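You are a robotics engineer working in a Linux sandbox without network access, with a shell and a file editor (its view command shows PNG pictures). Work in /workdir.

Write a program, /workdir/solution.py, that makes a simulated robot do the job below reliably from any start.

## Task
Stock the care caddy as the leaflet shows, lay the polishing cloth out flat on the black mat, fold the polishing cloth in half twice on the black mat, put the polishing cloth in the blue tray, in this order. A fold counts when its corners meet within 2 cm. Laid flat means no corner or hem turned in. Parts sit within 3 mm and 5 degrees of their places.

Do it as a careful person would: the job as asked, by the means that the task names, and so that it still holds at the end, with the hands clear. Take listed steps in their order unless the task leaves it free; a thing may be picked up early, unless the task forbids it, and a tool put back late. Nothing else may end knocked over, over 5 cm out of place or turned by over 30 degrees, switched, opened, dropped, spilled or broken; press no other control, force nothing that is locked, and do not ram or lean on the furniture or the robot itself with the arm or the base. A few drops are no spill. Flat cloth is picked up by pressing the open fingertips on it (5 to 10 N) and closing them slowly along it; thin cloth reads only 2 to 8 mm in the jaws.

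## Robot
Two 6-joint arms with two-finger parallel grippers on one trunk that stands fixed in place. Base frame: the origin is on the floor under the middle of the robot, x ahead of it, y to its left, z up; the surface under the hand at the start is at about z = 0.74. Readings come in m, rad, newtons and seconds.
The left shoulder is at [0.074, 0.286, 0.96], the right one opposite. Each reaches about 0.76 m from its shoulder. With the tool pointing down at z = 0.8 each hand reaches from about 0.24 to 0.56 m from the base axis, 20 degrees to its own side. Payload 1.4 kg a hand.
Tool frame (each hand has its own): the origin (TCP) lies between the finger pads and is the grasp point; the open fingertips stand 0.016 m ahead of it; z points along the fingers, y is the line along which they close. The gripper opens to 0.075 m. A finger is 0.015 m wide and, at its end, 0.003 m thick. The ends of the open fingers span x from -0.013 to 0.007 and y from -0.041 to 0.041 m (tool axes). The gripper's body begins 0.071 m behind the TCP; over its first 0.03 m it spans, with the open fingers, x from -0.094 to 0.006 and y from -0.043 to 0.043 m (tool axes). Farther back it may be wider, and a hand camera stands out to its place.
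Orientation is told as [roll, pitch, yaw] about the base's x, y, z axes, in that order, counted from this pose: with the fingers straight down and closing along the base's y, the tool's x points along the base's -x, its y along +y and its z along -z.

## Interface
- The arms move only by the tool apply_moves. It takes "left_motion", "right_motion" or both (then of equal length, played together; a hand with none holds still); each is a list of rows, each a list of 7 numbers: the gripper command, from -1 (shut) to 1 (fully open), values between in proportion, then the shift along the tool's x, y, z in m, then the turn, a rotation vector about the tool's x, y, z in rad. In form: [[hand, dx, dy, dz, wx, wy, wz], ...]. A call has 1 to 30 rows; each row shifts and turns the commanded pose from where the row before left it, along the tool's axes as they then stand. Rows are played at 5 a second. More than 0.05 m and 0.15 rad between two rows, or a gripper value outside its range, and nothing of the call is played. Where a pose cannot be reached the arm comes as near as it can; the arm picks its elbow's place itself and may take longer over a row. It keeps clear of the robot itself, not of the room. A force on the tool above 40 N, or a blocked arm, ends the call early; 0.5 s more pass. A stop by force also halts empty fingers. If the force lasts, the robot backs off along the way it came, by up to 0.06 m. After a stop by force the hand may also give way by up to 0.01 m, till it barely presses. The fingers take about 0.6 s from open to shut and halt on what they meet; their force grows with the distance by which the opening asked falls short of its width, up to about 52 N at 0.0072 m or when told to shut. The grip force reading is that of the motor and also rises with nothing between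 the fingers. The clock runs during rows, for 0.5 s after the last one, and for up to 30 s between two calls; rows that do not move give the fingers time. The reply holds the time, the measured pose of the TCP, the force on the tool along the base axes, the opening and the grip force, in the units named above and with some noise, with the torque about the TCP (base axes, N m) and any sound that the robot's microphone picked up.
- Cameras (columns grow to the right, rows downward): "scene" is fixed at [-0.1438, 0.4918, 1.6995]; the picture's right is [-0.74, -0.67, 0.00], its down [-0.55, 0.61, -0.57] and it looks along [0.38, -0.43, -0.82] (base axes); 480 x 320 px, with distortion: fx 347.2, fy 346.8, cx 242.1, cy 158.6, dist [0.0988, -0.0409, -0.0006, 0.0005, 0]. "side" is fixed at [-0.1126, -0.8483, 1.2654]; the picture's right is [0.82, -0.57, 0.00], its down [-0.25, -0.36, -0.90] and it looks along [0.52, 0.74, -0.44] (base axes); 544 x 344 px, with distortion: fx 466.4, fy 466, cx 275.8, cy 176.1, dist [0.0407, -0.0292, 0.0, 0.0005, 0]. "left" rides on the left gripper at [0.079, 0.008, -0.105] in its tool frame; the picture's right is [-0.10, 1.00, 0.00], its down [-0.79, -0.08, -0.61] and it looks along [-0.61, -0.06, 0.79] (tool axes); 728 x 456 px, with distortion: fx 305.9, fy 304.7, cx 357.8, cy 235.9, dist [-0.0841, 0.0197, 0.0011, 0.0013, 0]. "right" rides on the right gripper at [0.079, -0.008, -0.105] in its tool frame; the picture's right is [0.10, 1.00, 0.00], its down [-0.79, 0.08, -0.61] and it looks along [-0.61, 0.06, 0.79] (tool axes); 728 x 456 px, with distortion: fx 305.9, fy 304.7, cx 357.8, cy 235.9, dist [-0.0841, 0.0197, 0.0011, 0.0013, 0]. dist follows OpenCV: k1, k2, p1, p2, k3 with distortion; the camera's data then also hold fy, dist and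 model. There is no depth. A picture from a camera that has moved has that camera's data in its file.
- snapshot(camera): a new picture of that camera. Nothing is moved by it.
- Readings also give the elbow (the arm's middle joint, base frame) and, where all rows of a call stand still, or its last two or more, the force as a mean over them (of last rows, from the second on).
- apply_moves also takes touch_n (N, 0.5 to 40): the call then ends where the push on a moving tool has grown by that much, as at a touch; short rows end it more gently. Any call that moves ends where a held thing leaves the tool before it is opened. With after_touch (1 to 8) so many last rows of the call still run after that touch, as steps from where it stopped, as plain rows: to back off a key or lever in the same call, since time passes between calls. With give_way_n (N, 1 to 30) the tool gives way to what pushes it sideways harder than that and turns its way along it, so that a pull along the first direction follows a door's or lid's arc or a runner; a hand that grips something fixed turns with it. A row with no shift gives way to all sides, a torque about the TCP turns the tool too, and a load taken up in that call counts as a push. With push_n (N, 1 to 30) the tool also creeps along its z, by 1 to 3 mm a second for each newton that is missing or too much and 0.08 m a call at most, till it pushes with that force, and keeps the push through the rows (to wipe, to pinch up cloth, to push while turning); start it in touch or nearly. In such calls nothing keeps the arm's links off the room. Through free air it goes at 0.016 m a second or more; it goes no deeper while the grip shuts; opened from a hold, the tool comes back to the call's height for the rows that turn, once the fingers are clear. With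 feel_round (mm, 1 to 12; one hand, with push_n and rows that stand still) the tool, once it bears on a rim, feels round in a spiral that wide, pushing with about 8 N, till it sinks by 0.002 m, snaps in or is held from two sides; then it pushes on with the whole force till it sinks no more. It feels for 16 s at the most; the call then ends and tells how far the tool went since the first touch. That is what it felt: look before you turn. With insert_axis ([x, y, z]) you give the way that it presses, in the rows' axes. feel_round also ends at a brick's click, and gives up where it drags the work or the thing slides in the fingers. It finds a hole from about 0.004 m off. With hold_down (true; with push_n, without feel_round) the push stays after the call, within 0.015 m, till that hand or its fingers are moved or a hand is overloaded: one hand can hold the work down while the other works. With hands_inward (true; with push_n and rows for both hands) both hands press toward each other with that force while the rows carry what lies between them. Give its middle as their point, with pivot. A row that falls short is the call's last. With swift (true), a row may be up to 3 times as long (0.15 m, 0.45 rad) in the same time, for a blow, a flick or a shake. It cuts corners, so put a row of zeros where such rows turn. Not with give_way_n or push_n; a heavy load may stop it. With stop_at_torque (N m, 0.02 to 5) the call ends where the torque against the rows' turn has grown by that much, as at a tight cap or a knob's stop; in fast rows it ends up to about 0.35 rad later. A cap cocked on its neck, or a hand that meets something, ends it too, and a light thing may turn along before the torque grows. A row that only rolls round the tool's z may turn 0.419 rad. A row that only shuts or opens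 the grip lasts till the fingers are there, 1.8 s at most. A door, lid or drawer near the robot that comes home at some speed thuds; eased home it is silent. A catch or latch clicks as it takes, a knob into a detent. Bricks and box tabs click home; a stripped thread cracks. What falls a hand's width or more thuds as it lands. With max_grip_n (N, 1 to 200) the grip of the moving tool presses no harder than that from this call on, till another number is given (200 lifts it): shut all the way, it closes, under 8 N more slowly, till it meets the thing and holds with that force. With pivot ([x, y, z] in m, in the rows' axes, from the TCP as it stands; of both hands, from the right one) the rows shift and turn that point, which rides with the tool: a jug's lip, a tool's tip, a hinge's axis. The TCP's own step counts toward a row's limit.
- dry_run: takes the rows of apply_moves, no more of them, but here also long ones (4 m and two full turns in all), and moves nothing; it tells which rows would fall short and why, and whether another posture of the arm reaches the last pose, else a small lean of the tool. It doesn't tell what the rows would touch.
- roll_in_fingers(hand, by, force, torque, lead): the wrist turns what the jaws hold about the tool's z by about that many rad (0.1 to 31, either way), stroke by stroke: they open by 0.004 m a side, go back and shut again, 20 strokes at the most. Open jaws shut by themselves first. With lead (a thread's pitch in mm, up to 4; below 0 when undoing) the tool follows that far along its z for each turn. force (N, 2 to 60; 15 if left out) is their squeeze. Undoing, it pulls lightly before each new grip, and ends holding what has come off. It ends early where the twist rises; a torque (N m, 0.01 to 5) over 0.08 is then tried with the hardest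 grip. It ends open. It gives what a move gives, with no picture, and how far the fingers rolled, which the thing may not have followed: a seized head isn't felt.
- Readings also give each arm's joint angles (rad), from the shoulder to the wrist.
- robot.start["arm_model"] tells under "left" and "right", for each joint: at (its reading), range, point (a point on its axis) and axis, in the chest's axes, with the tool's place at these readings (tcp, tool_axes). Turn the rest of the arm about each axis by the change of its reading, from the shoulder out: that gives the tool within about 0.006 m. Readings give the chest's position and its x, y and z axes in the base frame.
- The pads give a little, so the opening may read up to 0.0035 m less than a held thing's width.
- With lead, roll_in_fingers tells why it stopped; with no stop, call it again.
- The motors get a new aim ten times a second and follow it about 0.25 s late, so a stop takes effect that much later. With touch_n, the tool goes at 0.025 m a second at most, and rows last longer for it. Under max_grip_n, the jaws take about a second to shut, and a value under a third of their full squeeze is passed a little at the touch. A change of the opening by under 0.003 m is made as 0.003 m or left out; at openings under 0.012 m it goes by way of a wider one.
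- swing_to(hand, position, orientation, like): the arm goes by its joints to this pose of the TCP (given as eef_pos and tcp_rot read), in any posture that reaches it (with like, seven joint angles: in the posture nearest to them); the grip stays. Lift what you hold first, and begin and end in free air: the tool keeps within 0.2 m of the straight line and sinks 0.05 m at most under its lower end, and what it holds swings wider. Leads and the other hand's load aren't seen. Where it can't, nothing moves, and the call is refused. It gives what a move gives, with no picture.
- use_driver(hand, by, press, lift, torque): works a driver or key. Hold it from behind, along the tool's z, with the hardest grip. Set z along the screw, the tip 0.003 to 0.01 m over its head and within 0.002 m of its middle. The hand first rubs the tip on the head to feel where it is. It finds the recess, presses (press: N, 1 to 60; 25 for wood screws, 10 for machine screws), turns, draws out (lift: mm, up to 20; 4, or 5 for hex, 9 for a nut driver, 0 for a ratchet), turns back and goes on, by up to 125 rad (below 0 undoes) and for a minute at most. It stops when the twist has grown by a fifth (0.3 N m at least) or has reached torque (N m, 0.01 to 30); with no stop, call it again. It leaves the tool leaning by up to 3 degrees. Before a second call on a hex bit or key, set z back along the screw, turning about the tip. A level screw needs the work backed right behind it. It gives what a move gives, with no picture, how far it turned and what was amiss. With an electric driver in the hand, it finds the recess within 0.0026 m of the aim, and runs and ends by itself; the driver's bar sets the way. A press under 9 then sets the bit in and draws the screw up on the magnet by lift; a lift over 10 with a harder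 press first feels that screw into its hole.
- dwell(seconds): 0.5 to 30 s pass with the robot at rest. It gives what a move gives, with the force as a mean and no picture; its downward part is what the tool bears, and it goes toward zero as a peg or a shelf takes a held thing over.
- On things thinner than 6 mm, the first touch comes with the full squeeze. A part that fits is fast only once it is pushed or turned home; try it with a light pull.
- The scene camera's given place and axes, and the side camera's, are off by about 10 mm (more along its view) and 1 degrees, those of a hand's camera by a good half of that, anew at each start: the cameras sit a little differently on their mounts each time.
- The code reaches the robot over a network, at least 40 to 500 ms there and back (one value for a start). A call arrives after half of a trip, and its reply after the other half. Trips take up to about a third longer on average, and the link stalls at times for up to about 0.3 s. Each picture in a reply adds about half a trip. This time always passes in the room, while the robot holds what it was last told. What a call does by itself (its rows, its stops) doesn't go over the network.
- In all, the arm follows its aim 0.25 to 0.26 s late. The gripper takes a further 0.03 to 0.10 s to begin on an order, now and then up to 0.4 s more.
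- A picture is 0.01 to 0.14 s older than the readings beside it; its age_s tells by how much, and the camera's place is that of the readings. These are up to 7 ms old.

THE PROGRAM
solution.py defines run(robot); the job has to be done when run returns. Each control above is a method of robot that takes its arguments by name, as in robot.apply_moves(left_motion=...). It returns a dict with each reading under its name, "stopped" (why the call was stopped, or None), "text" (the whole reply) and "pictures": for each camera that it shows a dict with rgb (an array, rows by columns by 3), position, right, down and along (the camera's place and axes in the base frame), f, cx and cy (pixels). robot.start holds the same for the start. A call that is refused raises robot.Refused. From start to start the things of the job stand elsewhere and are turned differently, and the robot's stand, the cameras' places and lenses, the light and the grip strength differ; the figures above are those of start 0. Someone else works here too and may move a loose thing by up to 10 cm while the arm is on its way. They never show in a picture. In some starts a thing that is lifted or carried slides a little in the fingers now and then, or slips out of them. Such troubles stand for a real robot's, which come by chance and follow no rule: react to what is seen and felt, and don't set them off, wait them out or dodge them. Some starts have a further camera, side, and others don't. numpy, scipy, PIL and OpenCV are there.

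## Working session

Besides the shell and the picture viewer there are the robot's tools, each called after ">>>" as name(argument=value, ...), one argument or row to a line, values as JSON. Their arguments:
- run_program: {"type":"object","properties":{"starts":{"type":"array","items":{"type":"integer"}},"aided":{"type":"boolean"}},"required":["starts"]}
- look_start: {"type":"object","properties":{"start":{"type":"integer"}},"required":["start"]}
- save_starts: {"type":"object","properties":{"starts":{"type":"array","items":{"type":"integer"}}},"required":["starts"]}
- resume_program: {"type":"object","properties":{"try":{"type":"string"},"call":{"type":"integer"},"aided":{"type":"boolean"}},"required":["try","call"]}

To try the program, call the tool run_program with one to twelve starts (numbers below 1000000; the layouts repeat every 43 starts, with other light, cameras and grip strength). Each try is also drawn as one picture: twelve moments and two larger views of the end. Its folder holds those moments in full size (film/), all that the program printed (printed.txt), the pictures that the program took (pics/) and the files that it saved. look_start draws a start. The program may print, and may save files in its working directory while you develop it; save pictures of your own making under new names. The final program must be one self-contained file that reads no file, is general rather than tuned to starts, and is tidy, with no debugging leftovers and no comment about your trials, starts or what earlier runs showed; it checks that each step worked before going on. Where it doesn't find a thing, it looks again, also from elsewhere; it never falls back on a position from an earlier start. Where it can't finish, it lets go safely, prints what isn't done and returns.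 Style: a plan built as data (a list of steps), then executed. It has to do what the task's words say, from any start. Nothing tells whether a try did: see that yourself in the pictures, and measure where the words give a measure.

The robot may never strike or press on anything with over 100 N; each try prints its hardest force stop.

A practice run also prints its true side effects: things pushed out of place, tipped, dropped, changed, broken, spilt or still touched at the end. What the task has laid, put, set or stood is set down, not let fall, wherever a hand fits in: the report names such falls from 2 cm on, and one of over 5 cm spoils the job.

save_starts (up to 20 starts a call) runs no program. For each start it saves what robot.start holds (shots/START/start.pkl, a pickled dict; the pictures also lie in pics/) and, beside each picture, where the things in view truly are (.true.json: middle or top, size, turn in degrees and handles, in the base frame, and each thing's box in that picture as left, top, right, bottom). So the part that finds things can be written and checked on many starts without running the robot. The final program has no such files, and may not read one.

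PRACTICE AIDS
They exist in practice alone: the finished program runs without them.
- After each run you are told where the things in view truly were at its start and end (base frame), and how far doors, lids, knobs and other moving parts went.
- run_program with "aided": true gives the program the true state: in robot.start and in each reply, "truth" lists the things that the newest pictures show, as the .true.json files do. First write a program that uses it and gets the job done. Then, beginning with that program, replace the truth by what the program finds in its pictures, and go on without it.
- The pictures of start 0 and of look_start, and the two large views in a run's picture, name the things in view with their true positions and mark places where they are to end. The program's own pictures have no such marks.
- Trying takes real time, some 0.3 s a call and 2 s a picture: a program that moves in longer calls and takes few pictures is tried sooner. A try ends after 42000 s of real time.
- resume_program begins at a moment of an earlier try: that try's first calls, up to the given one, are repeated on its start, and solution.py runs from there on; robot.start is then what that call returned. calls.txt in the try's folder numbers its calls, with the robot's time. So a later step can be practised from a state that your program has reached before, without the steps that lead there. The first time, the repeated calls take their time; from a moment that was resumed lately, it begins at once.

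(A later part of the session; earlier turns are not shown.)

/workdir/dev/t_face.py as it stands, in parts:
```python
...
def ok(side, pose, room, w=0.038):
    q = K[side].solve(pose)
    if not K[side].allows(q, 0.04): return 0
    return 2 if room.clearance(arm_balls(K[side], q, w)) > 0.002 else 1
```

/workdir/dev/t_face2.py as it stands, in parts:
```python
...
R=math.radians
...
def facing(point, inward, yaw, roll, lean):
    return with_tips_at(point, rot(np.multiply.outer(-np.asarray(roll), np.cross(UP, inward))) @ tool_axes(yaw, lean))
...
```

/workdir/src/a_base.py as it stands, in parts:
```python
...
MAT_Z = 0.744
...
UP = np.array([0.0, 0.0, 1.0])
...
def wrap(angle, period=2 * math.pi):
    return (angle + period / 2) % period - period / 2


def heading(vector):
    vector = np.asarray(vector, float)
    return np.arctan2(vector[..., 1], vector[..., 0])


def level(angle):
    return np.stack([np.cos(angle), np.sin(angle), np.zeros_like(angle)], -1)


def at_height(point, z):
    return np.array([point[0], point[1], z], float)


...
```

```bash
cd /workdir; cat src/f_cell.py; cat src/g_cloth_sight.py
```

```text
class Cell:
    """The robot in true coordinates: moves, pictures and the lie of the table."""

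    def __init__(self, robot):
        self.rig = Rig(robot)
        self.hands = self.rig.hands
        self.calibration = Calibration(self.rig)
        self.arms = self.calibration.arms
        self.room = Room()
        self.mat = self.tray = self.caddy = None

    def pose(self, side):
        return self.arms[side].now()

    def tips(self, side):
        return tips_of(self.pose(side))

    def radial(self, side, point):
        return heading(np.asarray(point[:2]) - self.hands[side].arm.base[:2])

    def balls(self, side, poses, width):
        arm = self.hands[side].arm
        return arm_balls(arm, arm.solve(poses), width)

    def bulk(self, side, q, width):
        """The arm's balls both where it truly is and where the robot takes it to be, at one posture or several."""
        model = self.arms[side]
        q = np.atleast_2d(q)
        return arm_balls(model.arm, np.stack([q, q - model.bend(model.loads(q.mean(axis=0)), model.errors)]), width)

    def bulk_at(self, side, poses, width):
        return self.bulk(side, self.hands[side].arm.solve(np.array(poses)), width)

    def room_at(self, side, poses, width, skip=()):
        """How much room the arm has at a pose, or at each of several; -1 where it cannot get there."""
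        arm = self.hands[side].arm
        q = arm.solve(poses)
        return np.where(self.arms[side].allows(q), self.room.clearance(arm_balls(arm, q, width), skip), -1.0)

    def leaning(self, side, point, axes, least=0.0, width=0.0):
        """The pose with the fingertips at this point that leans out from these axes no more than it must."""
        leans = least + np.radians(np.arange(0, 86, 5))
        poses = with_tips_at(point, rot(np.outer(leans, level(self.radial(side, point) - math.pi / 2))) @ axes)
        fitting = np.flatnonzero(self.room_at(side, poses, width) > 0.004)
        return poses[fitting[0]] if len(fitting) else None

    def above(self, side, pose, height):
        """A pose drawn back from this one by that height, leaning out if the arm's reach asks for it."""
        back = -height * unit(pose[:3, 2] - UP)
        found = self.leaning(side, tips_of(pose) + back, pose[:3, :3])
        return self.hands[side].arm.nearest(shifted(pose, back)) if found is None else found

    def stance(self, side, point, yaw=None, least=0.0):
        yaw = self.radial(side, point) if yaw is None else yaw
        pose = self.leaning(side, np.array(point, float), tool_axes(yaw), least)
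        if pose is None:
            raise Hindered(f"the {side} hand cannot reach {np.round(point, 2)}")
        return pose

    def home(self, side):
        middle = 0.0 if self.mat is None else self.mat.place[1]
        return self.stance(side, [0.27, middle + self.hands[side].sign * 0.42, 0.98])

    def move(self, goals, grips=None, **options):
        """Moves the hands to true poses, or through lists of them. Returns why it stopped early, or None."""
        readings = {side: [self.arms[side].reading_for(pose) for pose in (goal if isinstance(goal, list) else [goal])]
                    for side, goal in goals.items()}
        return self.rig.go(readings, grips, **options)

    def can(self, ways, width):
        """Whether the robot itself would let the hands through these poses; a hand with none goes home."""
        paths = {}
        for side in SIDES:
            way = ways.get(side, [self.home(side)])
            point = tips_of(way[0])
            way = [self.stance(side, [max(point[0], 0.28), point[1], max(point[2], 0.88)])] + way
            paths[side] = [(self.arms[side].reading_for(pose), grip_for(width)) for pose in way]
        return self.rig.foresee(paths)

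    def shift(self, shifts, grips=None, **options):
        return self.rig.go({side: shifted(self.hands[side].goal, by) for side, by in shifts.items()}, grips, **options)

    def bend(self, side, changes, **options):
        """Turns joints by each of these changes in turn, leaving the others where friction holds them."""
        hand = self.hands[side]
        return self.rig.go({side: list(hand.arm.forward(hand.arm.solve(hand.goal) + np.array(changes)))}, **options)

    def ground(self, point):
        return MAT_Z if np.all(np.abs(apply(inverse(level_frame(self.mat.place)), point)[:2]) < MAT_HALF) else TABLE_Z

    def set_grips(self, grips, rows=1):
        paths = {}
        for side, grip in grips.items():
            hand = self.hands[side]
            paths[side] = [(hand.goal, g) for g in np.linspace(hand.grip, grip, rows + 1)[1:]]
        return self.rig.play(paths)

    def sweep(self, side, poses):
        """The arm's postures all along its way, by its joints, through these poses."""
        q = self.hands[side].arm.solve(np.array(poses))
        return np.vstack([np.linspace(a, b, 12) for a, b in zip(q, q[1:])])

    def way(self, side, start, goal, width):
        """The shortest of a few ways between two poses that keeps clear of the room."""
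        ways = [[goal]]
        for height in (0.86, 0.92, 0.98):
            up, over = [self.leaning(side, at_height(tips_of(pose), max(height, tips_of(pose)[2])), pose[:3, :3], width=width)
                        for pose in (start, goal)]
            ways += [[pose for pose in via if pose is not None] + [goal] for via in ([up], [over], [up, over])]
        ways.append(ways[-1][:1] + [self.home(side)] + ways[-1][1:])
        rooms = []
        for way in ways:
            room = self.room.clearance(arm_balls(self.hands[side].arm, self.sweep(side, [start] + way), width))
            if room.min() > min(0.02, room[0], room[-1]) - 0.002:
                return way
            rooms.append(room.min())
        return ways[int(np.argmax(rooms))]

    def schedule(self, goals, widths):
        """Stages, each a way for one hand or both, that take the hands to their goals clear of each other."""
        orders = [[goals]] + [[{side: goals[side]} for side in order] for order in (list(goals), list(goals)[::-1])]
        for side in SIDES:
            orders.append([{side: self.home(side)}] + [{s: goals[s]} for s in (other_side(side), side) if s in goals])
        tried = []
        for order in orders:
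            now, stages, room = {side: self.pose(side) for side in SIDES}, [], []
            for stage in order:
                ways = {side: self.way(side, now[side], goal, widths[side]) for side, goal in stage.items()}
                legs = max(len(way) for way in ways.values())
                ends = {**now, **stage}
                sweeps = [self.sweep(side, ([now[side]] + ways.get(side, []) + [ends[side]] * legs)[:legs + 1]) for side in SIDES]
                room += list(between(*[self.bulk(side, q, widths[side]) for side, q in zip(SIDES, sweeps)]).min(axis=0))
                now = ends
                stages.append(ways)
            if min(room) > min(0.015, room[0], room[-1]) - 0.002:
                return stages
            tried.append((min(room), stages))
        return max(tried, key=lambda t: t[0])[1]

    def travel(self, goals, widths=None, speed=0.25, rest=0):
        """Takes the hands through free air to these poses, with their fingers at these widths."""
        grips = {side: grip_for(width) for side, width in (widths or {}).items()}
        for _ in range(3):
            spans = {side: max(hand.width, (widths or {}).get(side, 0.0)) for side, hand in self.hands.items()}
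            for stage in self.schedule(goals, spans):
                if self.move(stage, grips, speed=speed, rest=rest, by_joints=True, persist=True):
                    self.shift({side: [0, hand.sign * 0.03, 0.02] for side, hand in self.hands.items()})
                    break
            if all(np.dot(gap(self.pose(side), goal), (1, 0.2)) < 0.03 for side, goal in goals.items()):
                return
        raise Hindered("a hand could not get to where it was sent")

    def withdraw(self):
        self.travel({side: self.home(side) for side in SIDES}, dict.fromkeys(SIDES, OPEN_WIDTH))

    def is_withdrawn(self):
        return all(gap(self.pose(side), self.home(side))[0] < 0.04 for side in SIDES)

    def look(self, side):
        view = self.arms[side].adopt(View(self.rig.picture(side)))
        other = other_side(side)
        view.hide_balls(*self.balls(other, self.pose(other), self.hands[other].width))
        view.hide_ledge(TRUNK_X + 0.006, TRUNK_Z)
        return view

    def look_at(self, side, point, back, height, yaw=0.0):
        """A picture taken with the open hand this far short of a point, at this height over the table."""
        point = at_height(point, TABLE_Z + height) - back * level(yaw)
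        with contextlib.suppress(Hindered):
            self.travel({side: self.stance(side, [max(point[0], 0.25), *point[1:]], yaw)}, {side: OPEN_WIDTH}, rest=1)
        return self.look(side)

    def learn(self, views, landmarks, reaches=(12, 6, 3)):
        """Fits the arms' errors anew, with what these pictures show of the landmarks."""
        for view in views:
            for landmark in landmarks:
                seen = sight(view, landmark, landmark.place, reaches, [0.01] * 3 + [0.02] * 3)
                if seen and seen[2] > 0.5:
                    self.calibration.note(view, landmark, *seen[:2], landmark.place)
        self.calibration.refit()
        for view in views:
            self.arms[view.side].settle(view)

    def find(self, kind, side, views, hidden=False):
        """The tray or the caddy, on this hand's side of the mat; looks from other places if these pictures do not show it."""
        centre = self.mat.place[:2] + [0.0, self.hands[side].sign * 0.34]
        stances = [(0.03, 0.28, 0.0), (0.1, 0.3, 0.5), (0.1, 0.3, -0.5), (-0.08, 0.24, 0.0)]
        while True:
            score, found = max([(0.0, None)] + [locate(view, kind, centre, 0.19, 30, hidden) for view in views], key=lambda f: f[0])
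            if score > 0.3:
                self.room.things[kind.name] = (Rim if kind is Tray else Block)(*found.box())
                return found
            if not stances:
                raise Trouble(f"the {kind.name} was not found")
            views, hidden = [self.look_at(side, centre, *stances.pop(0))], False

    def find_mat(self):
        views = [self.arms[side].adopt(View(self.rig.robot.start["pictures"][side])) for side in SIDES]
        for side in SIDES + (None,):
            score, place = max((match_rectangle(view, Mat, (0.42, 0.0), 0.25) for view in views), key=lambda m: m[0])
            if score > 0.9:
                self.mat = Mat(place)
                return views
            if side is None:
                raise Trouble("the black mat was not found")
            sign = self.hands[side].sign
            views.append(self.look_at(side, [0.4, sign * 0.12], 0.08, 0.3, -sign * 0.5))

    def survey(self):
        """Finds the mat, learns both arms' errors from views of it, and finds what stands round it."""
        views = self.find_mat()
        middle = self.mat.place
        for back, out, z, lean, turn in [(0.10, 0.20, 0.95, 0, -45), (0.12, 0.13, 1.06, 15, -10),
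                                         (0.16, 0.14, 0.93, 0, 30), (-0.02, 0.20, 0.95, 0, -55)]:
            goals = {}
            for side, hand in self.hands.items():
                point = [max(middle[0] - back, 0.27), middle[1] + hand.sign * out, z - 0.016]
                yaw = self.radial(side, point) + hand.sign * math.radians(turn)
                goals[side] = self.stance(side, point, yaw, math.radians(lean))
            self.travel(goals, rest=1)
            views += [self.look(side) for side in SIDES]
        for view in views:
            score, place = match_rectangle(view, Mat, middle, 0.06)
            seen = score > 0.9 and sight(view, self.mat, place, (25, 14, 8, 4, 3), [0.02] * 3 + [0.05] * 3)
            if seen and seen[2] > 0.5:
                self.calibration.note(view, self.mat, *seen[:2], place)
        self.learn(views, [])
        self.calibration.sightings.clear()
        self.learn(views, [self.mat])
        score, foot = match_leaflet(views, self.mat)
        if score < 0.4:
            score, foot = match_leaflet(views + [self.look_at("right", middle, 0.08, 0.3, 0.0)], self.mat)
        if score >= 0.4:
            sheet = frame(rot(foot[2] * UP) @ rot([0, 0.32, 0]), at_height(foot, TABLE_Z))
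            self.room.things["leaflet"] = Block(sheet @ frame(np.eye(3), [0.045, 0, 0.14]), (0.05, LEAFLET_WIDTH / 2 + 0.02, 0.15))
        for side, hand in self.hands.items():
            beside = frame(np.eye(3), [0.5, self.mat.place[1] + hand.sign * 0.79, 0.72])
            self.room.things[side + " bench"] = Block(beside, (0.4, 0.2, 0.1))
        self.tray = self.find(Tray, "left", views)
        self.caddy = self.find(Caddy, "right", views)


class Tip:
    """A pointed place on the cloth's outline, the way into the cloth from it, and the chance that it is a corner."""

    def __init__(self, point, inward, index, chance=1.0):
        self.point, self.inward, self.index, self.chance = point, inward, index, chance


class Footprint:
    """The cloth as seen from above, put together from pictures."""

    def __init__(self, views, centre, half, z, things=(), step=0.001, walls=()):
        self.grid, self.step = level_grid([*centre[:2], 0], (half, half), step, z), step
        lowest = np.full(self.grid.shape[:2], np.inf, np.float32)
        for view in views:
            pixels = view.project(self.grid)
            hidden = np.any([view.hidden] + [view.covered_by(thing.corners(), 4) for thing in things], axis=0)
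            seen = sample((~hidden).astype(np.float32), pixels) > 0.99
            lowest = np.where(seen, np.minimum(lowest, sample(view.cached(clothiness), pixels)), lowest)
        for wall in walls:
            lowest[wall.distance(self.grid) < 0] = 0
        self.known = np.isfinite(lowest)
        mask = cv2.morphologyEx((self.known & (lowest > 1)).astype(np.uint8), cv2.MORPH_OPEN, None)
        count, labels, stats, _ = cv2.connectedComponentsWithStats(mask)
        self.area, self.middle, self.outline, self.free = 0.0, np.array(centre), np.zeros((0, 3)), np.zeros(0, bool)
        if count > 1:
            self.mask = ndimage.binary_fill_holes(labels == 1 + np.argmax(stats[1:, cv2.CC_STAT_AREA]))
            self.area = self.mask.sum() * step ** 2
            self.middle = self.grid[self.mask].mean(axis=0)
            self.trace()

    def trace(self):
        """The outline, anticlockwise at even steps, and which of its points are truly the cloth's edge."""
        contour = max(cv2.findContours(self.mask.astype(np.uint8), cv2.RETR_EXTERNAL, cv2.CHAIN_APPROX_NONE)[0], key=len)[:, 0]
        free = ndimage.binary_erosion(self.known, iterations=3)[contour[:, 1], contour[:, 0]]
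        points = ndimage.gaussian_filter1d(self.grid[contour[:, 1], contour[:, 0]], 1.0, axis=0, mode="wrap")
        if np.cross(points - self.middle, np.roll(points, -1, axis=0) - self.middle)[:, 2].sum() < 0:
            points, free = points[::-1], free[::-1]
        run = np.r_[0, np.cumsum(np.linalg.norm(np.diff(points, axis=0, append=points[:1]), axis=1))]
        at = np.arange(0, run[-1], self.step)
        self.outline = np.column_stack([np.interp(at, run, np.r_[column, column[0]]) for column in points.T])
        self.free = np.interp(at, run, np.r_[free, free[0]]) > 0.99

    def at(self, index):
        return self.outline[index % len(self.outline)]

    def straight_run(self, index, way, tolerance=0.004):
        """For how many steps the outline runs straight on from a point."""
        best = 0
        for length in range(20, min(320, len(self.outline) // 2), 5):
            piece = self.at(index + way * np.arange(3, length))
            if np.ptp(piece @ np.cross(UP, unit(piece[-1] - piece[0]))) > tolerance + 0.02 * length * self.step:
                break
            best = length
        return best

    def tips(self, span=22, widest=2.3):
        if len(self.outline) < 6 * span:
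            return []
        back, ahead = (np.roll(self.outline, k, axis=0) - self.outline for k in (span, -span))
        angles = np.arctan2(np.cross(ahead, back)[:, 2], np.sum(ahead * back, axis=1)) % (2 * math.pi)
        sharpest = angles == ndimage.minimum_filter1d(angles, 2 * span + 1, mode="wrap")
        clear = ndimage.minimum_filter1d(self.free, span + 1, mode="wrap")
        found = []
        for i in np.flatnonzero(sharpest & clear & (angles < widest)):
            inward = unit(unit(back[i]) + unit(ahead[i]))
            index = i - 8 + np.argmin(self.at(i + np.arange(-8, 9)) @ inward)
            around = self.mask[np.linalg.norm(self.grid - self.at(index), axis=2) < 0.05].mean()
            odds = math.exp(3.8 - 15.5 * around - 2.6 * max(angles[i] - 1.7, 0) + 34 * self.area)
            found.append(Tip(self.at(index), inward, index, odds / (1 + odds)))
        return found

    def hem_chance(self, first, second):
        """The chance that two tips are the ends of one hem."""
        length, count = apart(first.point, second.point), len(self.outline)
        run = abs(wrap(first.index - second.index, count)) * self.step
        beside = (self.outline - first.point) @ np.cross(UP, unit(second.point - first.point))
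        odds = 4 * first.chance * second.chance * math.exp(
            -18 * min(beside.max(), -beside.min()) - 40 * max(run - 0.3, 0) - 10 * max(0.26 - length, 0) - 89 * max(length - 0.285, 0))
        return odds / (1 + odds)

    def corner(self, near, inward):
        """Where the two hems that run toward a place would meet, or None if they are not both in view."""
        offsets, meeting = self.outline[self.free] - near, np.array(near)
        hems = [rot(turn * UP) @ inward for turn in (math.pi / 4, -math.pi / 4)]
        for along, across in (hems, hems[::-1]):
            on_hem = (np.abs(offsets @ along - 0.065) < 0.03) & (np.abs(offsets @ across) < 0.03)
            if on_hem.sum() < 12:
                return None
            meeting += np.median(offsets[on_hem] @ across) * across
        return meeting

    def bluntness(self, near, inward, depth=0.01):
        """How much seems cut off the square corner near a place."""
        offsets = self.grid[self.mask] - near
        within = offsets[np.linalg.norm(offsets, axis=1) < 0.06] @ inward
        return np.sum(within < within.min() + depth) * self.step ** 2 / (2 * depth) - depth / 2 if len(within) else 0.06

    def outermost(self, near, outward, within=0.045):
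        """The point of the cloth's edge near a place that lies farthest in a direction, or None if it is not in view."""
        close = np.flatnonzero(np.linalg.norm((self.outline - near)[:, :2], axis=1) < within)
        index = close[np.argmax(self.outline[close] @ outward)] if len(close) else None
        return self.outline[index] if index is not None and self.free[index] and apart(self.outline[index], near) < within - 0.003 else None


class Quad:
    """The four straight sides that best fit a footprint; its corners go anticlockwise from the near right one."""

    def __init__(self, footprint):
        outline = footprint.outline
        box = cv2.boxPoints(cv2.minAreaRect((outline[:, :2] * 1000).astype(np.float32))) / 1000
        box = np.column_stack([box, outline[:4, 2]])
        box = box[np.argsort(heading(box - box.mean(axis=0)))]
        lines, self.dent = [], 0.0
        for start, end, last in zip(box, np.roll(box, -1, axis=0), np.roll(box, 1, axis=0)):
            along, across = [(outline - start) @ way / (way @ way) for way in (end - start, last - start)]
            on_side = (np.abs(along - 0.5) < 0.36) & (across < 0.5)
            slope, offset = np.polyfit(along[on_side], across[on_side], 1) if on_side.sum() > 10 else (0, 0)
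            lines.append(np.cross(*[at_height(start + s * (end - start) + (offset + slope * s) * (last - start), 1) for s in (0, 1)]))
            self.dent = max(self.dent, np.max((across - offset - slope * along)[on_side], initial=0) * apart(start, last))
        meetings = np.cross(lines, np.roll(lines, 1, axis=0))
        self.corners = np.array([at_height(point / point[2], box[0, 2]) for point in meetings])
        self.middle = self.corners.mean(axis=0)
        edges = np.roll(self.corners, -1, axis=0) - self.corners
        self.sides = np.linalg.norm(edges, axis=1)
        self.inwards = np.array([unit(unit(after) - unit(before)) for after, before in zip(edges, np.roll(edges, 1, axis=0))])
        self.missing = np.array([np.min((outline - corner) @ inward) for corner, inward in zip(self.corners, self.inwards)])
        self.blunt = np.array([footprint.bluntness(corner, inward) for corner, inward in zip(self.corners, self.inwards)])
        self.yaw = heading(edges[0] - edges[2] + np.cross(edges[1] - edges[3], UP))
        self.size = np.array([self.sides[::2].mean(), self.sides[1::2].mean()])
        self.box = np.array([apart(*box[:2]), apart(*box[1:3])])
        self.fill = footprint.area / self.box.prod()


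def clothiness(rgb):
    """Over 1 where the picture shows the yellow cloth."""
    yellow = yellowness(rgb)
    logs = log_colours(rgb)
    tint = np.median(np.append(yellow[(np.abs(yellow) < 0.25) & (np.abs(greenness(rgb)) < 0.1)], 0.0))
    glare = np.clip((np.exp(logs[..., :2].min(axis=2)) - 215) / 30, 0, 1)
    needed = 0.30 - 0.24 * glare
    return (np.minimum((yellow - tint) / needed, 3) * (logs[..., 0] > logs[..., 1] - 0.1)).astype(np.float32)
```

```bash
cd /workdir; for r in runs/118_* runs/107_* runs/104_*; do echo $r; grep -h "STATE [GT]" $r/log.txt | sed -E 's/.*STATE ([GT][0-9r]+).*box (\[[0-9,]+\]).*(MAX [0-9]+ xy [0-9]+|MEET \S+)(.*)/\1 \2 \3 \4/' | cut -c1-110 | tr '\n' '|'; echo; done 2>/dev/null | cut -c1-700; tail -30 runs/125_start4/log.txt | cut -c1-260
```

```text
runs/118_start0
G10 [159,170] MAX 82 xy 80 |G11 [160,171] MAX 82 xy 82 |T12 [156,167] MAX 80 xy 79  tray [80,90] mid [3,4] top 0.778|
runs/118_start10
G9 [153,150] MAX 35 xy 35 |G10 [151,152] MAX 36 xy 35 |T11 [147,137] MAX 28 xy 27  tray [86,89] mid [9,3] top 0.782|
runs/118_start12

runs/118_start14
G7 [148,295] MEET {10:9,32:8}  z [10,1,4,8]|G14 [152,152] MAX 57 xy 56 |G15 [154,151] MAX 55 xy 54 |T16 [157,157] MAX 27 xy 24  tray [92,92] mid [-4,-7] top 0.77|
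runs/118_start16
G6 [156,180] MEET {20:83,21:64,30:100,31:73,32:50}  z [11,2,3,1]|G7 [156,183] MEET {20:84,21:62,30:100,31:75,32:50}  z [11,1,1,1]|
runs/118_start3

runs/118_start31

runs/118_start4
G11 [166,142] MAX 39 xy 37 |G12 [165,142] MAX 40 xy 36 |T13 [169,149] MAX 65 xy 64  tray [93,84] mid [13,-5] top 0.778|
runs/118_start5
G6 [146,154] MAX 26 xy 26 |G7 [146,153] MAX 23 xy 22 |T8 [141,163] MAX 38 xy 38  tray [84,91] mid [-7,-1] top 0.776|
runs/118_start6

runs/118_start8
G7 [166,157] MAX 72 xy 72 |G8 [166,156] MAX 70 xy 70 |T9 [169,136] MAX 108 xy 108  tray [101,86] mid [-14,-4] top 0.79|
runs/118_start9
G8 [156,179] MAX 78 xy 77 |G9 [158,175] MAX 77 xy 76 |T10 [141,178] MAX 63 xy 63  tray [85,96] mid [14,3] top 0.785|
runs/107_start10
G1 [151,153] MEET {10:39,20:48,21:10,30:67,31:29,32:25} |
runs/104_start31

[261 t346.6 r8] STATE Fr open 0.5 area 0.0423 sides [144,292,144,290] fill 0.972 dent 2 yaw -2 box [148,294] mat 1 MEET {21:4,30:5} z [9,1,1,7]
[263 t350.8 r18]    aim [73,72,5]
[269 t359.1 r96]    ST hump 0:[74,276,7] 1:[48,1,1] 2:[45,-3,1] 3:[71,280,5] w [29,75]
[273 t366.2 r131]    ST before 0:[74,276,8] 1:[51,-2,1] 2:[48,-5,1] 3:[70,279,6] w [38,75]
[273 t366.2 r131]    z0 6 top 28 F [-0.4  0.6  1. ]
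[274 t367.8 r140]    in [0,-1,1] F [ 0.  -0.5 -0.8]
[276 t370.3 r162]    ST shut 0:[73,276,12] 1:[54,2,4] 2:[50,-1,8] 3:[69,279,8] w [3,75]
[276 t370.3 r162]    final roll -5
[278 t372.9 r184]    ST up 0:[71,208,-45] 1:[60,-22,3] 2:[56,-18,6] 3:[67,211,-49] w [3,75]
[280 t375.6 r206]    ST top 0:[71,124,-67] 1:[59,25,-11] 2:[57,16,-7] 3:[67,128,-71] w [3,75]
[282 t378.0 r228]    ST down 0:[69,30,-28] 1:[64,15,-2] 2:[58,11,0] 3:[66,33,-32] w [3,75]
[284 t379.2 r240]    ST placed 0:[72,23,-18] 1:[65,13,1] 2:[58,10,3] 3:[69,26,-21] w [3,75]
[284 t379.2 r240]    rolls [58, 35, 13, -7, -24, -25, -18, -14, -7, -8, -3]
[290 t387.3 r288] STATE Gr open 0.27 area 0.0218 sides [147,148,147,145] fill 0.978 dent 1 yaw -2 box [150,148] mat 1 at [[6,-2,5],[-4,-1,17],[-5,6,13],[4,-3,3]] MAX 16 xy 14
[290 t387.3 r288] END
```

```bash
cd /workdir; cat src/b_motion.py | head -230; cat dev/ff.py
```

```text
class Trouble(Exception):
    """A step that cannot be finished."""


class Hindered(Trouble):
    """A move that the arms could not make."""


class Hand:
    """What one hand was last told, and what it last read."""

    FRICTION = np.array([0.0035, 0.010, 0.011, 0.007, 0.005, 0.006])

    def __init__(self, start, side):
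        self.side = side
        self.sign = 1.0 if side == "left" else -1.0
        self.arm = Kinematics(start, side)
        self.read(start)
        self.goal = self.arm.first.copy()
        self.aim = self.arm.first.copy()
        self.lead = np.zeros(6)
        self.grip = 1.0

    def read(self, reply):
        name = self.side
        self.q = np.array(reply[name + "_joint angles"], float)[Kinematics.JOINTS]
        axes = Rotation.from_euler("xyz", reply[name + "_tcp_rot"]).as_matrix() @ FINGERS_DOWN
        self.pose = frame(axes, reply[name + "_eef_pos"])
        self.width = reply[name + "_gripper_width"]
        self.force = np.array(reply.get(name + "_mean force", reply[name + "_ft_force"]), float)

    def allow_for(self, error):
        """Takes it that the hand stands this far off its goal, so that the next move makes up for it."""
        self.goal, self.aim = shifted(self.goal, error), shifted(self.aim, error)

    def commands(self, path):
        """For each (pose, grip): the pose to command, led by as much as the joints trail, and that lead."""
        q, lead, result = self.arm.solve(self.goal), self.lead, []
        for pose, _ in path:
            new = self.arm.solve(pose)
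            lead = np.clip(lead + 12 * (new - q), -self.FRICTION, self.FRICTION)
            q = new
            result.append((self.arm.forward(q + lead) @ inverse(self.arm.forward(q)) @ pose, lead))
        return result


def grip_for(width):
    return float(np.clip(2 * width / OPEN_WIDTH - 1, -1, 1))


def gap(a, b):
    """Distance and angle between two poses."""
    return np.linalg.norm(a[:3, 3] - b[:3, 3]), np.linalg.norm(rotvec(a[:3, :3].T @ b[:3, :3]))


class Rig:
    """Turns poses in the robot's readings into rows, and keeps track of the commanded poses."""

    def __init__(self, robot):
        self.robot = robot
        self.hands = {side: Hand(robot.start, side) for side in SIDES}
        self.reply = robot.start
        self.rows_played = self.legs_left = 0

    def take(self, reply):
        self.reply = reply
        for hand in self.hands.values():
            hand.read(reply)
        return reply

    def play(self, paths, **options):
        """Plays lists of (pose, grip), one row each. Returns why it stopped early, or None."""
        count = max(len(path) for path in paths.values())
        for first in range(0, count, 30):
            motions, parts = {}, {}
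            for side, path in paths.items():
                hand = self.hands[side]
                part = [(hand.arm.nearest(pose), grip) for pose, grip in (path + path[-1:] * count)[first:min(first + 30, count)]]
                parts[side] = [(*row, *command) for row, command in zip(part, hand.commands(part))]
                rows, last = [], hand.aim
                for _, grip, aim, _ in parts[side]:
                    step = inverse(last) @ aim
                    six = np.r_[step[:3, 3], rotvec(step[:3, :3])]
                    six /= max(1.0, np.linalg.norm(six[:3]) / 0.049, np.linalg.norm(six[3:]) / 0.148)
                    rows.append([float(v) for v in (grip, *six)])
                    last = last @ nudge(six)
                parts[side][-1] = (*parts[side][-1][:2], last, parts[side][-1][3])
                motions[side + "_motion"] = rows
            reply = self.take(self.robot.apply_moves(**motions, **options))
            why = reply["stopped"] or " ".join(reply[key] for key in reply if "out of reach" in key)
            row = re.search(r"row (\d+)", why)
            played = int(row[1]) - 1 if row else min(29, count - first - 1)
            astray = [self.follow(self.hands[side], part[min(played, len(part) - 1)], options) for side, part in parts.items()]
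            if why or any(astray):
                self.rows_played = first + played
                return why or "a hand fell short of its path"
        return None

    def follow(self, hand, row, options):
        """Works out where a call that ended in this row left the commanded pose; true if the hand is far off it."""
        hand.goal, hand.grip, hand.aim, hand.lead = row
        distance, angle = gap(hand.goal, hand.pose)
        astray = angle > 0.1 or (distance > 0.03 and "push_n" not in options)
        if astray or self.reply["stopped"] or any(key.startswith(hand.side) and "out of reach" in key for key in self.reply):
            hand.goal, hand.aim, hand.lead = hand.pose.copy(), hand.pose.copy(), np.zeros(6)
        elif "push_n" in options:
            along = hand.goal[:3, 2]
            off = along * (along @ (hand.pose[:3, 3] - hand.goal[:3, 3]))
            hand.goal, hand.aim = shifted(hand.goal, off), shifted(hand.aim, off + 0.002 * along)
        return astray

    def route(self, goals, grips=None, speed=0.2, by_joints=False):
        """Rows that take the hands together through their lists of poses, and the leg that each row is on."""
        paths, legs = {side: [] for side in goals}, []
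        last = {side: self.hands[side].goal for side in goals}
        for leg in range(max(len(goal) for goal in goals.values())):
            ends = {side: goal[min(leg, len(goal) - 1)] for side, goal in goals.items()}
            curves = {side: self.curve(self.hands[side], last[side], end, by_joints) for side, end in ends.items()}
            rows = 1
            for curve in curves.values():
                poses = [curve(s) for s in np.linspace(0, 1, 7)]
                distance, angle = 6 * np.max([gap(a, b) for a, b in zip(poses, poses[1:])], axis=0)
                rows = max(rows, math.ceil(distance / min(0.035, speed / 5) - 1e-6), math.ceil(angle / 0.11))
            for side, curve in curves.items():
                grip = (grips or {}).get(side, self.hands[side].grip)
                paths[side] += [(curve((i + 1) / rows), grip) for i in range(rows)]
            legs += [leg] * rows
            last = ends
        return paths, legs

    @staticmethod
    def curve(hand, a, b, by_joints):
        """The way from pose a to b: straight where the arm can do that, else by its joints."""
        qa, qb = hand.arm.solve(a), hand.arm.solve(b)
        if by_joints or not hand.arm.allows(hand.arm.solve(blend(a, b, 0.5))):
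            return lambda s: hand.arm.forward(qa + s * (qb - qa))
        return lambda s: blend(a, b, s)

    def go(self, goals, grips=None, speed=0.2, rest=0, by_joints=False, persist=False, **options):
        """Moves through the poses; with persist, on to the end even if something slips from a hand."""
        goals = {side: goal if isinstance(goal, list) else [goal] for side, goal in goals.items()}
        paths, legs = self.route(goals, grips, speed, by_joints)
        stopped = self.play({side: path + path[-1:] * rest for side, path in paths.items()}, **options)
        leg = legs[min(self.rows_played, len(legs) - 1)]
        self.legs_left = legs[-1] - leg if stopped else 0
        if persist and stopped and "left the tool" in stopped:
            return self.go({side: goal[min(leg, len(goal) - 1):] for side, goal in goals.items()},
                           grips, speed, rest, by_joints, persist, **options)
        if not stopped and not options:
            for side in goals:
                hand = self.hands[side]
                if hand.pose[2, 3] > MAT_Z + 0.1:
                    turn = rot(0.2 * rotvec(hand.pose[:3, :3] @ hand.goal[:3, :3].T))
                    hand.aim = frame(turn @ hand.aim[:3, :3], hand.aim[:3, 3] + 0.3 * (hand.pose[:3, 3] - hand.goal[:3, 3]))
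        return stopped

    def trim(self, sides, within=0.0015, tries=3):
        """Works the hands onto their goals against the joints' friction."""
        for _ in range(tries):
            paths = {}
            for side in sides:
                hand = self.hands[side]
                error = hand.pose[:3, 3] - hand.goal[:3, 3]
                if np.linalg.norm(error) > within and hand.force[2] < 5:
                    paths[side] = [(hand.goal, hand.grip)]
                    hand.allow_for(error)
            if not paths or self.play(paths):
                return

    def foresee(self, paths):
        """Whether the robot finds every (pose, grip) of these lists in reach, once it has got to the first."""
        motions, count = {}, max(len(path) for path in paths.values())
        for side, path in paths.items():
            path = (path + path[-1:] * count)[:count]
            steps = [inverse(a) @ b for a, (b, _) in zip([self.hands[side].aim] + [pose for pose, _ in path], path)]
            motions[side + "_motion"] = [[float(v) for v in (grip, *step[:3, 3], *rotvec(step[:3, :3]))]
                                         for step, (_, grip) in zip(steps, path)]
        try:
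            text = self.robot.dry_run(**motions)["text"]
        except self.robot.Refused:
            return False
        return all(rows.strip() == "1" for rows in re.findall(r"fall short: row ([\d, ]+)", text))

    def picture(self, camera):
        return self.robot.snapshot(camera=camera)["pictures"][camera]
"""ff.py run_start ... : tight crops round the fingertips of the stage views"""
from lib import *
ims=[];labs=[]; S=int(os.environ.get('S',90))
for r in sys.argv[1:]:
    vs=sorted(views(f'runs/{r}',''),key=lambda v:int(v.name.split('_')[0]))
    for v in vs:
        if str(v.tag).startswith('st') and v.tag[3:] not in os.environ.get('X','').split():
            ims.append(v.rgb[::-1,::-1,::-1][258-S:258+S,370-S:370+S].copy()); labs.append(f"{r[:3]} {v.tag[3:]}")
show(ims,int(os.environ.get('C',5)),int(os.environ.get('W',260)),labs)
```

```bash
cd /workdir; cp -r src bak_src_134; cat src/a_base.py | sed -n 1,140p; grep -n "class Tray" -A22 src/d_landmarks.py; grep -n "class Rim" -A22 src/e_room.py
```

```text
import contextlib
import dataclasses
import itertools
import math
import re
from functools import partial
from typing import Callable

import cv2
import numpy as np
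from scipy import ndimage, signal
from scipy.spatial.transform import Rotation

SIDES = ("left", "right")
TABLE_Z = 0.740
MAT_Z = 0.744
OPEN_WIDTH = 0.075
FINGERTIPS = np.array([0.002, 0.0, 0.016])
FINGERS_DOWN = np.diag([-1.0, 1.0, -1.0])
UP = np.array([0.0, 0.0, 1.0])


def other_side(side):
    return SIDES[1 - SIDES.index(side)]


def rot(vector):
    vector = np.array(vector, float)
    return Rotation.from_rotvec(vector.reshape(-1, 3)).as_matrix().reshape(vector.shape + (3,))


def rotvec(matrix):
    return Rotation.from_matrix(matrix).as_rotvec()


def unit(v):
    v = np.asarray(v, float)
    return v / max(np.linalg.norm(v), 1e-12)


def wrap(angle, period=2 * math.pi):
    return (angle + period / 2) % period - period / 2


def heading(vector):
    vector = np.asarray(vector, float)
    return np.arctan2(vector[..., 1], vector[..., 0])


def level(angle):
    return np.stack([np.cos(angle), np.sin(angle), np.zeros_like(angle)], -1)


def at_height(point, z):
    return np.array([point[0], point[1], z], float)


def apart(a, b):
    """Level distance between two points."""
    return math.hypot(a[0] - b[0], a[1] - b[1])


def frame(axes, origin):
    pose = np.zeros(np.broadcast_shapes(np.shape(axes)[:-2], np.shape(origin)[:-1]) + (4, 4))
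    pose[..., :3, :3], pose[..., :3, 3], pose[..., 3, 3] = axes, origin, 1.0
    return pose


def standing(point):
    return frame(np.eye(3), point)


def inverse(pose):
    return frame(pose[:3, :3].T, -pose[:3, :3].T @ pose[:3, 3])


def apply(pose, points):
    """Points given in a pose's own axes, in the axes that the pose (or each of several) is given in."""
    points = np.asarray(points, float)
    origin = pose[..., :3, 3] if points.ndim == 1 or pose.ndim == 2 else pose[..., None, :3, 3]
    return points @ np.swapaxes(pose[..., :3, :3], -1, -2) + origin


def nudge(six):
    return frame(rot(six[3:]), six[:3])


def shifted(pose, by):
    return frame(pose[..., :3, :3], pose[..., :3, 3] + by)


def raised(pose, by):
    return shifted(pose, by * UP)


def tool_axes(yaw, lean=0.0):
    """Fingers down, turned by yaw, their tips leaning ahead by lean."""
    return rot(np.multiply.outer(yaw, UP)) @ rot(np.multiply.outer(lean, [0, -1, 0])) @ FINGERS_DOWN


def tips_of(pose):
    return apply(pose, FINGERTIPS)


def with_tips_at(point, axes):
    return frame(axes, point - axes @ FINGERTIPS)


def blend(a, b, share):
    turn = rot(np.multiply.outer(share, rotvec(a[:3, :3].T @ b[:3, :3])))
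    return frame(a[:3, :3] @ turn, a[:3, 3] + np.multiply.outer(share, b[:3, 3] - a[:3, 3]))


class Kinematics:
    """One arm's joints (yaw, three pitches, yaw, roll), from the robot's own description of it."""

    JOINTS = [0, 1, 3, 4, 5, 6]

    def __init__(self, start, side):
        model = start["arm_model"][side]
        chest = np.array(start["chest position"], float)
        self.range = np.array(model["range"])[self.JOINTS]
        self.range[2, 0] = 0.5
        self.points = np.array(model["point"])[self.JOINTS] + chest
        self.axes = np.array([unit(a) for a in np.array(model["axis"])[self.JOINTS]])
        self.tool = frame(Rotation.from_matrix(np.array(model["tool_axes"]).T).as_matrix(), model["tcp"] + chest)
        self.first = self.tool
        self.tool, self.points, self.axes = self.chain(-np.array(model["at"])[self.JOINTS])
        self.base = self.points[0]
        self.wrist = apply(inverse(self.tool), [self.points[3, 0], self.base[1], self.points[4, 2]])

    def chain(self, q):
        """Tool pose, and each joint's point and axis, at joint angles q."""
        turns = rot(self.axes * np.asarray(q)[..., None])
        turn, shift, points, axes = np.broadcast_to(np.eye(3), turns[..., 0, :, :].shape), 0.0, [], []
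        for i in range(6):
            points.append(turn @ self.points[i] + shift)
            axes.append(turn @ self.axes[i])
            turn = turn @ turns[..., i, :, :]
            shift = points[i] - turn @ self.points[i]
83:class Tray(Landmark):
84-    name, half, z, surround, contrast = "blue tray", np.array([0.1025, 0.1025]), 0.760, warmth, 0.4
85-
86-    def edges(self, view, points, pixels, normals, reach):
87-        return self.rise(view, pixels, normals, reach) / 0.04
88-
89-
90-class Caddy(Landmark):
91-    """Its top face is redder than its holes, its sides and the table."""
92-
93-    name, half, z, surround, contrast = "caddy", CADDY_HALF, CADDY_Z, coolness, 0.3
94-
95-    def hole(self, name):
96-        return apply(level_frame(self.place), [*HOLES[name][:2], self.z])
97-
98-    def outline(self, eye):
99-        pieces = [rectangle(self.half, self.z, 30)]
100-        ring = circle(28)
101-        for x, y, radius in HOLES.values():
102-            pieces.append(([x, y, self.z] + radius * ring, np.cross(ring, UP), -ring))
103-        return [np.vstack(column) for column in zip(*pieces)]
104-
105-    def edges(self, view, points, pixels, normals, reach):
48:class Rim(Block):
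49-    """The four walls of a tray."""
50-
51-    def distance(self, points):
52-        inner = np.abs(apply(inverse(self.pose), points))[..., :2] - self.half[:2] + 0.008
53-        return np.maximum(super().distance(points), -inner.max(axis=-1))
54-
55-
56-class Post:
57-    """A cylinder that stands on this pose."""
58-
59-    def __init__(self, pose, radius, height):
60-        self.pose, self.radius, self.height = pose, radius, height
61-
62-    def distance(self, points):
63-        x, y, z = np.moveaxis(apply(inverse(self.pose), points), -1, 0)
64-        return beyond(np.stack([np.hypot(x, y) - self.radius, np.abs(z - self.height / 2) - self.height / 2], -1))
65-
66-    def corners(self):
67-        return apply(self.pose, np.vstack([z * UP + self.radius * circle(10) for z in (0.0, self.height)]))
68-
69-
70-class Room:
```

```bash
cd /workdir; cat dev/x_h.py; cat dev/t_face2.py; cat dev/fake.py | head -80; tail -22 runs/134_start5/log.txt | cut -c1-220
```

```text
class Late(BaseException): pass
_begin = begin
def begin(step):
    if time.time() - _STATE['t0'] > LIMIT: raise Late()
    _begin(step)
def once(step, action, mishaps):
    begin(step)
    try: action()
    except mishaps as m: say('MISHAP', m, short_trace() if not isinstance(m, Trouble) else ''); step.put_down()
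    tag('over'); step.look(); after(step)
def cycles(robot):
    cell = Cell(robot); plan, mishaps = make_plan(cell), (Trouble, robot.Refused, ValueError, IndexError)
    first_step(plan); h = _STATE['cloth']; start = int(os.getcwd().split('start')[-1])
    try:
        carry_out(plan[6], mishaps); n = 0
        while time.time() - _STATE['t0'] < AGAIN or n == 0:
            if not carry_out(plan[7], mishaps): break
            if not carry_out(plan[8], mishaps): say('F1 FAILED'); continue
            second(h, plan, mishaps, start, n); n += 1
    except Late: say('LATE')
_run = cycles
from t_face import *
R=math.radians
raw=pickle.load(open('/tmp/rooms.pkl','rb')); rooms={}
for m,d in raw.items():
    r=Room()
    for n,(c,x) in d.items(): t=globals()[c].__new__(globals()[c]); t.__dict__.update(x); r.things[n]=t
    rooms[(round(float(m[0]),3),round(float(m[1]),2))]=r
def facing(point, inward, yaw, roll, lean):
    return with_tips_at(point, rot(np.multiply.outer(-np.asarray(roll), np.cross(UP, inward))) @ tool_axes(yaw, lean))
X=np.array([1.,0,0])
if __name__=='__main__':
  for m in sorted(rooms):
    room=rooms[m]; xn=np.clip(0.275,m[0]-0.177,m[0]-0.095); cy=np.clip(0,m[1]-0.035,m[1]+0.035); o=f'{m} xn {xn:.3f}'
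    for lean in (10,20,30):
      o+=f' | lean {lean}:'; P={}
      for side,sg in (('left',1),('right',-1)):
        hem=np.array([xn,cy+sg*0.075,MAT_Z]); yaw=-sg*math.pi/2
        ins=[r for r in range(0,60,3) if all(ok(side,facing(hem+d*X+0.025*(math.cos(R(r))*X+math.sin(R(r))*UP),X,yaw,R(r),R(lean)),room,0.044)==2 for d in (-0.008,0.01))]
        end=np.array([xn+0.266,cy+sg*0.0885,MAT_Z+0.016])
        rel=[r for r in range(-30,60,3) if all(ok(side,facing(end+d*X+z*UP,X,yaw,R(r),R(lean)),room,0.02)==2 for d,z in ((0,0.01),(0.02,0)))]
        o+=f" {max(ins) if ins else '-':>2}/{min(rel) if rel else '-':>3}"
        P[side]=[arm_balls(K[side],K[side].solve(p),0.044) for p in (facing(hem+0.025*X,X,yaw,R(max(ins or [0])),R(lean)),facing(end,X,yaw,R(min(rel or [0])),R(lean)))]
      o+=' gap '+','.join(f"{1000*between(a,b):.0f}" for a,b in zip(P['left'],P['right']))
    print(o)
"""kinematic stand-in for the robot, to catch slips in the code before a real run"""
import sys,pickle,json,glob,os,numpy as np,importlib.util
s=int(sys.argv[1]); os.makedirs(f'/tmp/fake/start{s}',exist_ok=True); os.chdir(f'/tmp/fake/start{s}')
sp=importlib.util.spec_from_file_location('solution','/workdir/solution.py'); S=importlib.util.module_from_spec(sp); sys.modules['solution']=S; sp.loader.exec_module(S)
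st=pickle.load(open(f'/workdir/shots/{s}/start.pkl','rb')); th={}
for f in glob.glob(f'/workdir/shots/{s}/pics/*.true.json'):
    for t in json.load(open(f))['things']: th[t['name']]=t
st['truth']=list(th.values())
class R:
    Refused=RuntimeError; start=st
    def __init__(s):
        s.K={k:S.Kinematics(st,k) for k in S.SIDES}; s.p={k:s.K[k].first for k in S.SIDES}; s.q={k:s.K[k].solve(s.p[k]) for k in S.SIDES}; s.r=dict(st); s.t=0
        for k in S.SIDES: s.K[k].range[2,0]=0.38
    def apply_moves(s,**kw):
        for k in S.SIDES:
            for row in kw.get(k+'_motion',[]):
                assert np.linalg.norm(row[1:4])<=0.05 and np.linalg.norm(row[4:])<=0.15 and abs(row[0])<=1,row
                s.p[k]=s.p[k]@S.nudge(np.array(row[1:])); q=s.K[k].solve(s.p[k])
                if not s.K[k].allows(q): print('unreachable row',k,s.p[k][:3,3].round(3),q.round(2),S._STATE['calls'])
                else: s.q[k]=q
                s.r[k+'_gripper_width']=max(0.003,(row[0]+1)/2*0.075)
            s.r[k+'_eef_pos']=s.p[k][:3,3]; s.r[k+'_tcp_rot']=S.Rotation.from_matrix(s.p[k][:3,:3]@S.FINGERS_DOWN).as_euler('xyz'); s.r[k+'_joint angles']=np.insert(s.q[k],2,0)
        s.t+=0.6+0.2*max(len(v) for k,v in kw.items() if 'motion' in k); s.r['t']=round(s.t,1); s.r.pop('arm_model',None)
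        return dict(s.r)
    def snapshot(s,camera):
        pic=dict(st['pictures'].get(camera,st['pictures']['scene']))
        if camera in S.SIDES:
            v=S.View(pic); v.pose=s.p[camera]@S.inverse(s.K[camera].first)@v.told
            pic.update(position=v.pose[:3,3],right=v.pose[:3,0],down=v.pose[:3,1],along=v.pose[:3,2])
            if not hasattr(s,'rays'): s.rays=v.local_rays(np.stack(np.meshgrid(np.arange(v.width),np.arange(v.height)),-1))
            r=s.rays@v.pose[:3,:3].T; P=v.pose[:3,3]+r*((0.744-v.pose[2,3])/np.minimum(r[...,2:],-1e-6))
            im=np.zeros((v.height,v.width,3),np.uint8); im[:]=(110,150,120); m=np.array(th['black mat']['top'])
            im[(abs(P-m)[...,:2]<S.MAT_HALF).all(-1)]=(110,110,115)
            if S._STATE.get('fake') is not None:
                k=np.array(S._STATE['fake']); im[np.all([np.cross(b-a,P[...,:2]-a)>0 for a,b in zip(k,np.roll(k,-1,0))],axis=0)]=(240,200,90)
            elif S._STATE.get('tag')!='survey':
                im[(abs(P-m)[...,:2]<[0.11,0.14]).all(-1)]=(240,200,90); im[(abs(P-th['polishing cloth']['centre'])[...,:2]<0.06).all(-1)]=(240,200,90)
            pic['rgb']=im
            if str(S._STATE.get('tag')).startswith('over'): S._STATE['truth']['polishing cloth']['own_corners']=(m+np.array([[1,1,0],[1,-1,0],[-1,-1,0],[-1,1,0]])*[0.11,0.14,0]).round(3).tolist()
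        return dict(pictures={camera:pic},stopped=None)
    def dry_run(s,**kw): return dict(text='all rows can be reached')
S.run(R()); print(open('log.txt').read()[-int(sys.argv[2]) if len(sys.argv)>2 else -1200:])
[140 t264.1 r123]    GOT l [128,120] off 3.8 w 1.8 tips 2.1 true 139(1) 114(2) z [1,1,1,1]
[141 t264.1 r129]    GOT r [125,124] off 0.6 w 1.7 tips -4.4 true 112(3) 143(0) z [1,1,1,1]
[144 t267.7 r150]    ST 2 0:[-36,-147,2] 1:[-42,138,1] 2:[0,137,2] 3:[17,-149,1] w [18,17] top 130
[144 t267.7 r150]       tips z [130,130]
[147 t270.6 r165]    ST 3 0:[1,-146,51] 1:[-28,136,48] 2:[-27,136,53] 3:[6,-148,50] w [18,17] top 181
[147 t270.6 r165]       tips z [179,181]
[150 t274.1 r183]    ST 4 0:[13,-147,62] 1:[-23,134,55] 2:[-21,133,59] 3:[19,-149,62] w [18,15] top 190
[150 t274.1 r183]       tips z [187,191]
[153 t277.1 r201]    ST 5 0:[-5,-147,7] 1:[-25,136,3] 2:[-23,135,8] 3:[1,-150,6] w [18,17] top 137
[153 t277.1 r201]       tips z [136,137]
[156 t279.8 r217]    ST 6 0:[1,-140,1] 1:[-11,128,1] 2:[-5,137,1] 3:[14,-149,1] w [17,15] top 118
[156 t279.8 r217]       tips z [116,109]
[159 t282.8 r237]    ST 7 0:[37,-147,4] 1:[41,136,4] 2:[51,135,1] 3:[50,-151,2] w [17,15] top 103
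[159 t282.8 r237]       tips z [102,104]
[162 t285.9 r253]    ST 8 0:[80,-145,5] 1:[85,138,3] 2:[92,137,1] 3:[93,-150,2] w [17,15] top 59
[162 t285.9 r253]       tips z [58,59]
[165 t288.9 r271]    ST 9 0:[98,-145,4] 1:[102,140,3] 2:[108,139,1] 3:[110,-149,2] w [17,15] top 26
[165 t288.9 r271]       tips z [26,25]
[168 t291.7 r290]    ST 11 0:[111,-147,4] 1:[114,140,1] 2:[116,138,2] 3:[112,-151,6] w [17,15] top 10
[168 t291.7 r290]       tips z [5,5]
[174 t301.1 r322] STATE Fr open 0.47 area 0.0379 sides [132,292,128,287] fill 0.938 dent 3 yaw -1 box [138,292] mat 1 MEET {21:3,30:3} z [5,1,3,7]
[174 t301.1 r322] END
```

```bash
cd /workdir; cat dev/t_face.py | head -30; cat > dev/t_f1.py <<'E'
from t_face2 import *
Y=np.array([0,1.,0])
def page(point, inward, roll, lean=0.0):
    across = np.cross(UP, inward); yaw = heading(across) if across[0] > 0 else heading(-across)
    return facing(point, inward, yaw, roll, lean)
for m in sorted(rooms):
    room=rooms[m]; xe=max(m[0]-0.135,0.31); cy=np.clip(0,m[1]-0.02,m[1]+0.02); o=f'{m} xe {xe:.3f} F1roll'
    for side,sg in (('left',1),('right',-1)):
        end=np.array([xe,cy+sg*0.128,MAT_Z+0.012])
        rel=[r for r in range(0,70,5) if all(ok(side,facing(end+d*X+z*UP,X,-sg*math.pi/2,R(r),0.15),room,0.03)==2 for d,z in ((0,0.0),(-0.03,0),(-0.03,0.03)))]
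        o+=f" {max(rel) if rel else '-':>2}"
    # tray grip
    fold=np.array([xe+0.073,cy+0.005,MAT_Z]); o+=' | grip'
    for lean in (0,10,20):
        ins=[r for r in range(0,75,5) if all(ok('left',page(fold-d*Y+0.025*(-math.cos(R(r))*Y+math.sin(R(r))*UP),-Y,R(r),R(lean)),room,0.044)==2 for d in (-0.02,0.01))]
        o+=f" {max(ins) if ins else '-':>2}"
    tr=room.things['blue tray'].pose; c=at_height(tr[:3,3],MAT_Z); yaw=wrap(heading(tr[:3,0]),math.pi/2); o+=f' | tray {c[:2].round(2)} {math.degrees(yaw):.0f} end'
    inw=level(yaw-math.pi/2)
    for lean in (0,10,20):
        rel=[r for r in range(-20,75,5) if all(ok('left',page(c-d*inw+z*UP,inw,R(r),R(lean)),room,0.02)==2 for d,z in ((0.06,0.015),(0.085,0.03)))]
        o+=f" {(min(rel),max(rel)) if rel else '-'}"
    print(o)
E
./py dev/t_f1.py
```

```text
import sys,pickle,json,glob,numpy as np,math,types
S=types.ModuleType('S'); sys.modules['S']=S
exec(''.join(open(f).read() for f in sorted(glob.glob('/workdir/src/*.py'))),S.__dict__)
globals().update({k:v for k,v in S.__dict__.items() if not k.startswith('__')})
np.set_printoptions(precision=2,suppress=True,linewidth=200)
st=pickle.load(open('/workdir/shots/0/start.pkl','rb'))
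K={s:Kinematics(st,s) for s in SIDES}
print(K['left'].range)
def truth(s):
    th={}
    for f in glob.glob(f'/workdir/shots/{s}/pics/*.true.json'):
        for t in json.load(open(f))['things']: th[t['name']]=t
    return th
if __name__=='__main__':
    th=truth(0)
    for k,v in th.items(): print(k,{a:b for a,b in v.items() if a not in('name','box')})
    print([ (p.name,p.__dict__) for p in PARTS])
def face(point, psi, roll, flip, bank=0.0):
    d = level(psi); z = math.sin(roll)*d - math.cos(roll)*UP; y = flip*(math.cos(roll)*d + math.sin(roll)*UP)
    return with_tips_at(point, np.column_stack([np.cross(y, z), y, z]) @ rot([0, 0, bank]))
def ok(side, pose, room, w=0.038):
    q = K[side].solve(pose)
    if not K[side].allows(q, 0.04): return 0
    return 2 if room.clearance(arm_balls(K[side], q, w)) > 0.002 else 1
[[-2.58  3.02]
 [-1.54  2.06]
 [ 0.5   3.05]
 [-1.54  1.54]
 [ 0.03  3.11]
 [-2.06  2.06]]Traceback (most recent call last):
  File "/workdir/dev/t_f1.py", line 17, in <module>
    tr=room.things['blue tray'].pose; c=at_height(tr[:3,3],MAT_Z); yaw=wrap(heading(tr[:3,0]),math.pi/2); o+=f' | tray {c[:2].round(2)} {math.degrees(yaw):.0f} end'
       ~~~~~~~~~~~^^^^^^^^^^^^^
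KeyError: 'blue tray'
```

```bash
cd /workdir; ./py - <<'E'
import pickle
raw=pickle.load(open('/tmp/rooms.pkl','rb')); print(len(raw)); print([ (k,list(v)) for k,v in raw.items()][:2])
E
ls runs/118_start5/ck | head -3; grep -n "rooms.pkl" dev/*.py | head
```

```text
17
[((np.float64(0.353), np.float64(0.03)), ['robot', 'left shoulder', 'right shoulder', 'caddy', 'floor oil bottle', 'beeswax jar', 'felt buffer', 'light stain pot', 'dark stain pot', 'tray']), ((np.float64(0.453), np.float64(-0.02)), ['robot', 'left shoulder', 'right shoulder', 'caddy', 'floor oil bottle', 'beeswax jar', 'felt buffer', 'light stain pot', 'dark stain pot', 'tray'])]
123.pkl
145.pkl
191.pkl
dev/t_face2.py:3:raw=pickle.load(open('/tmp/rooms.pkl','rb')); rooms={}
```

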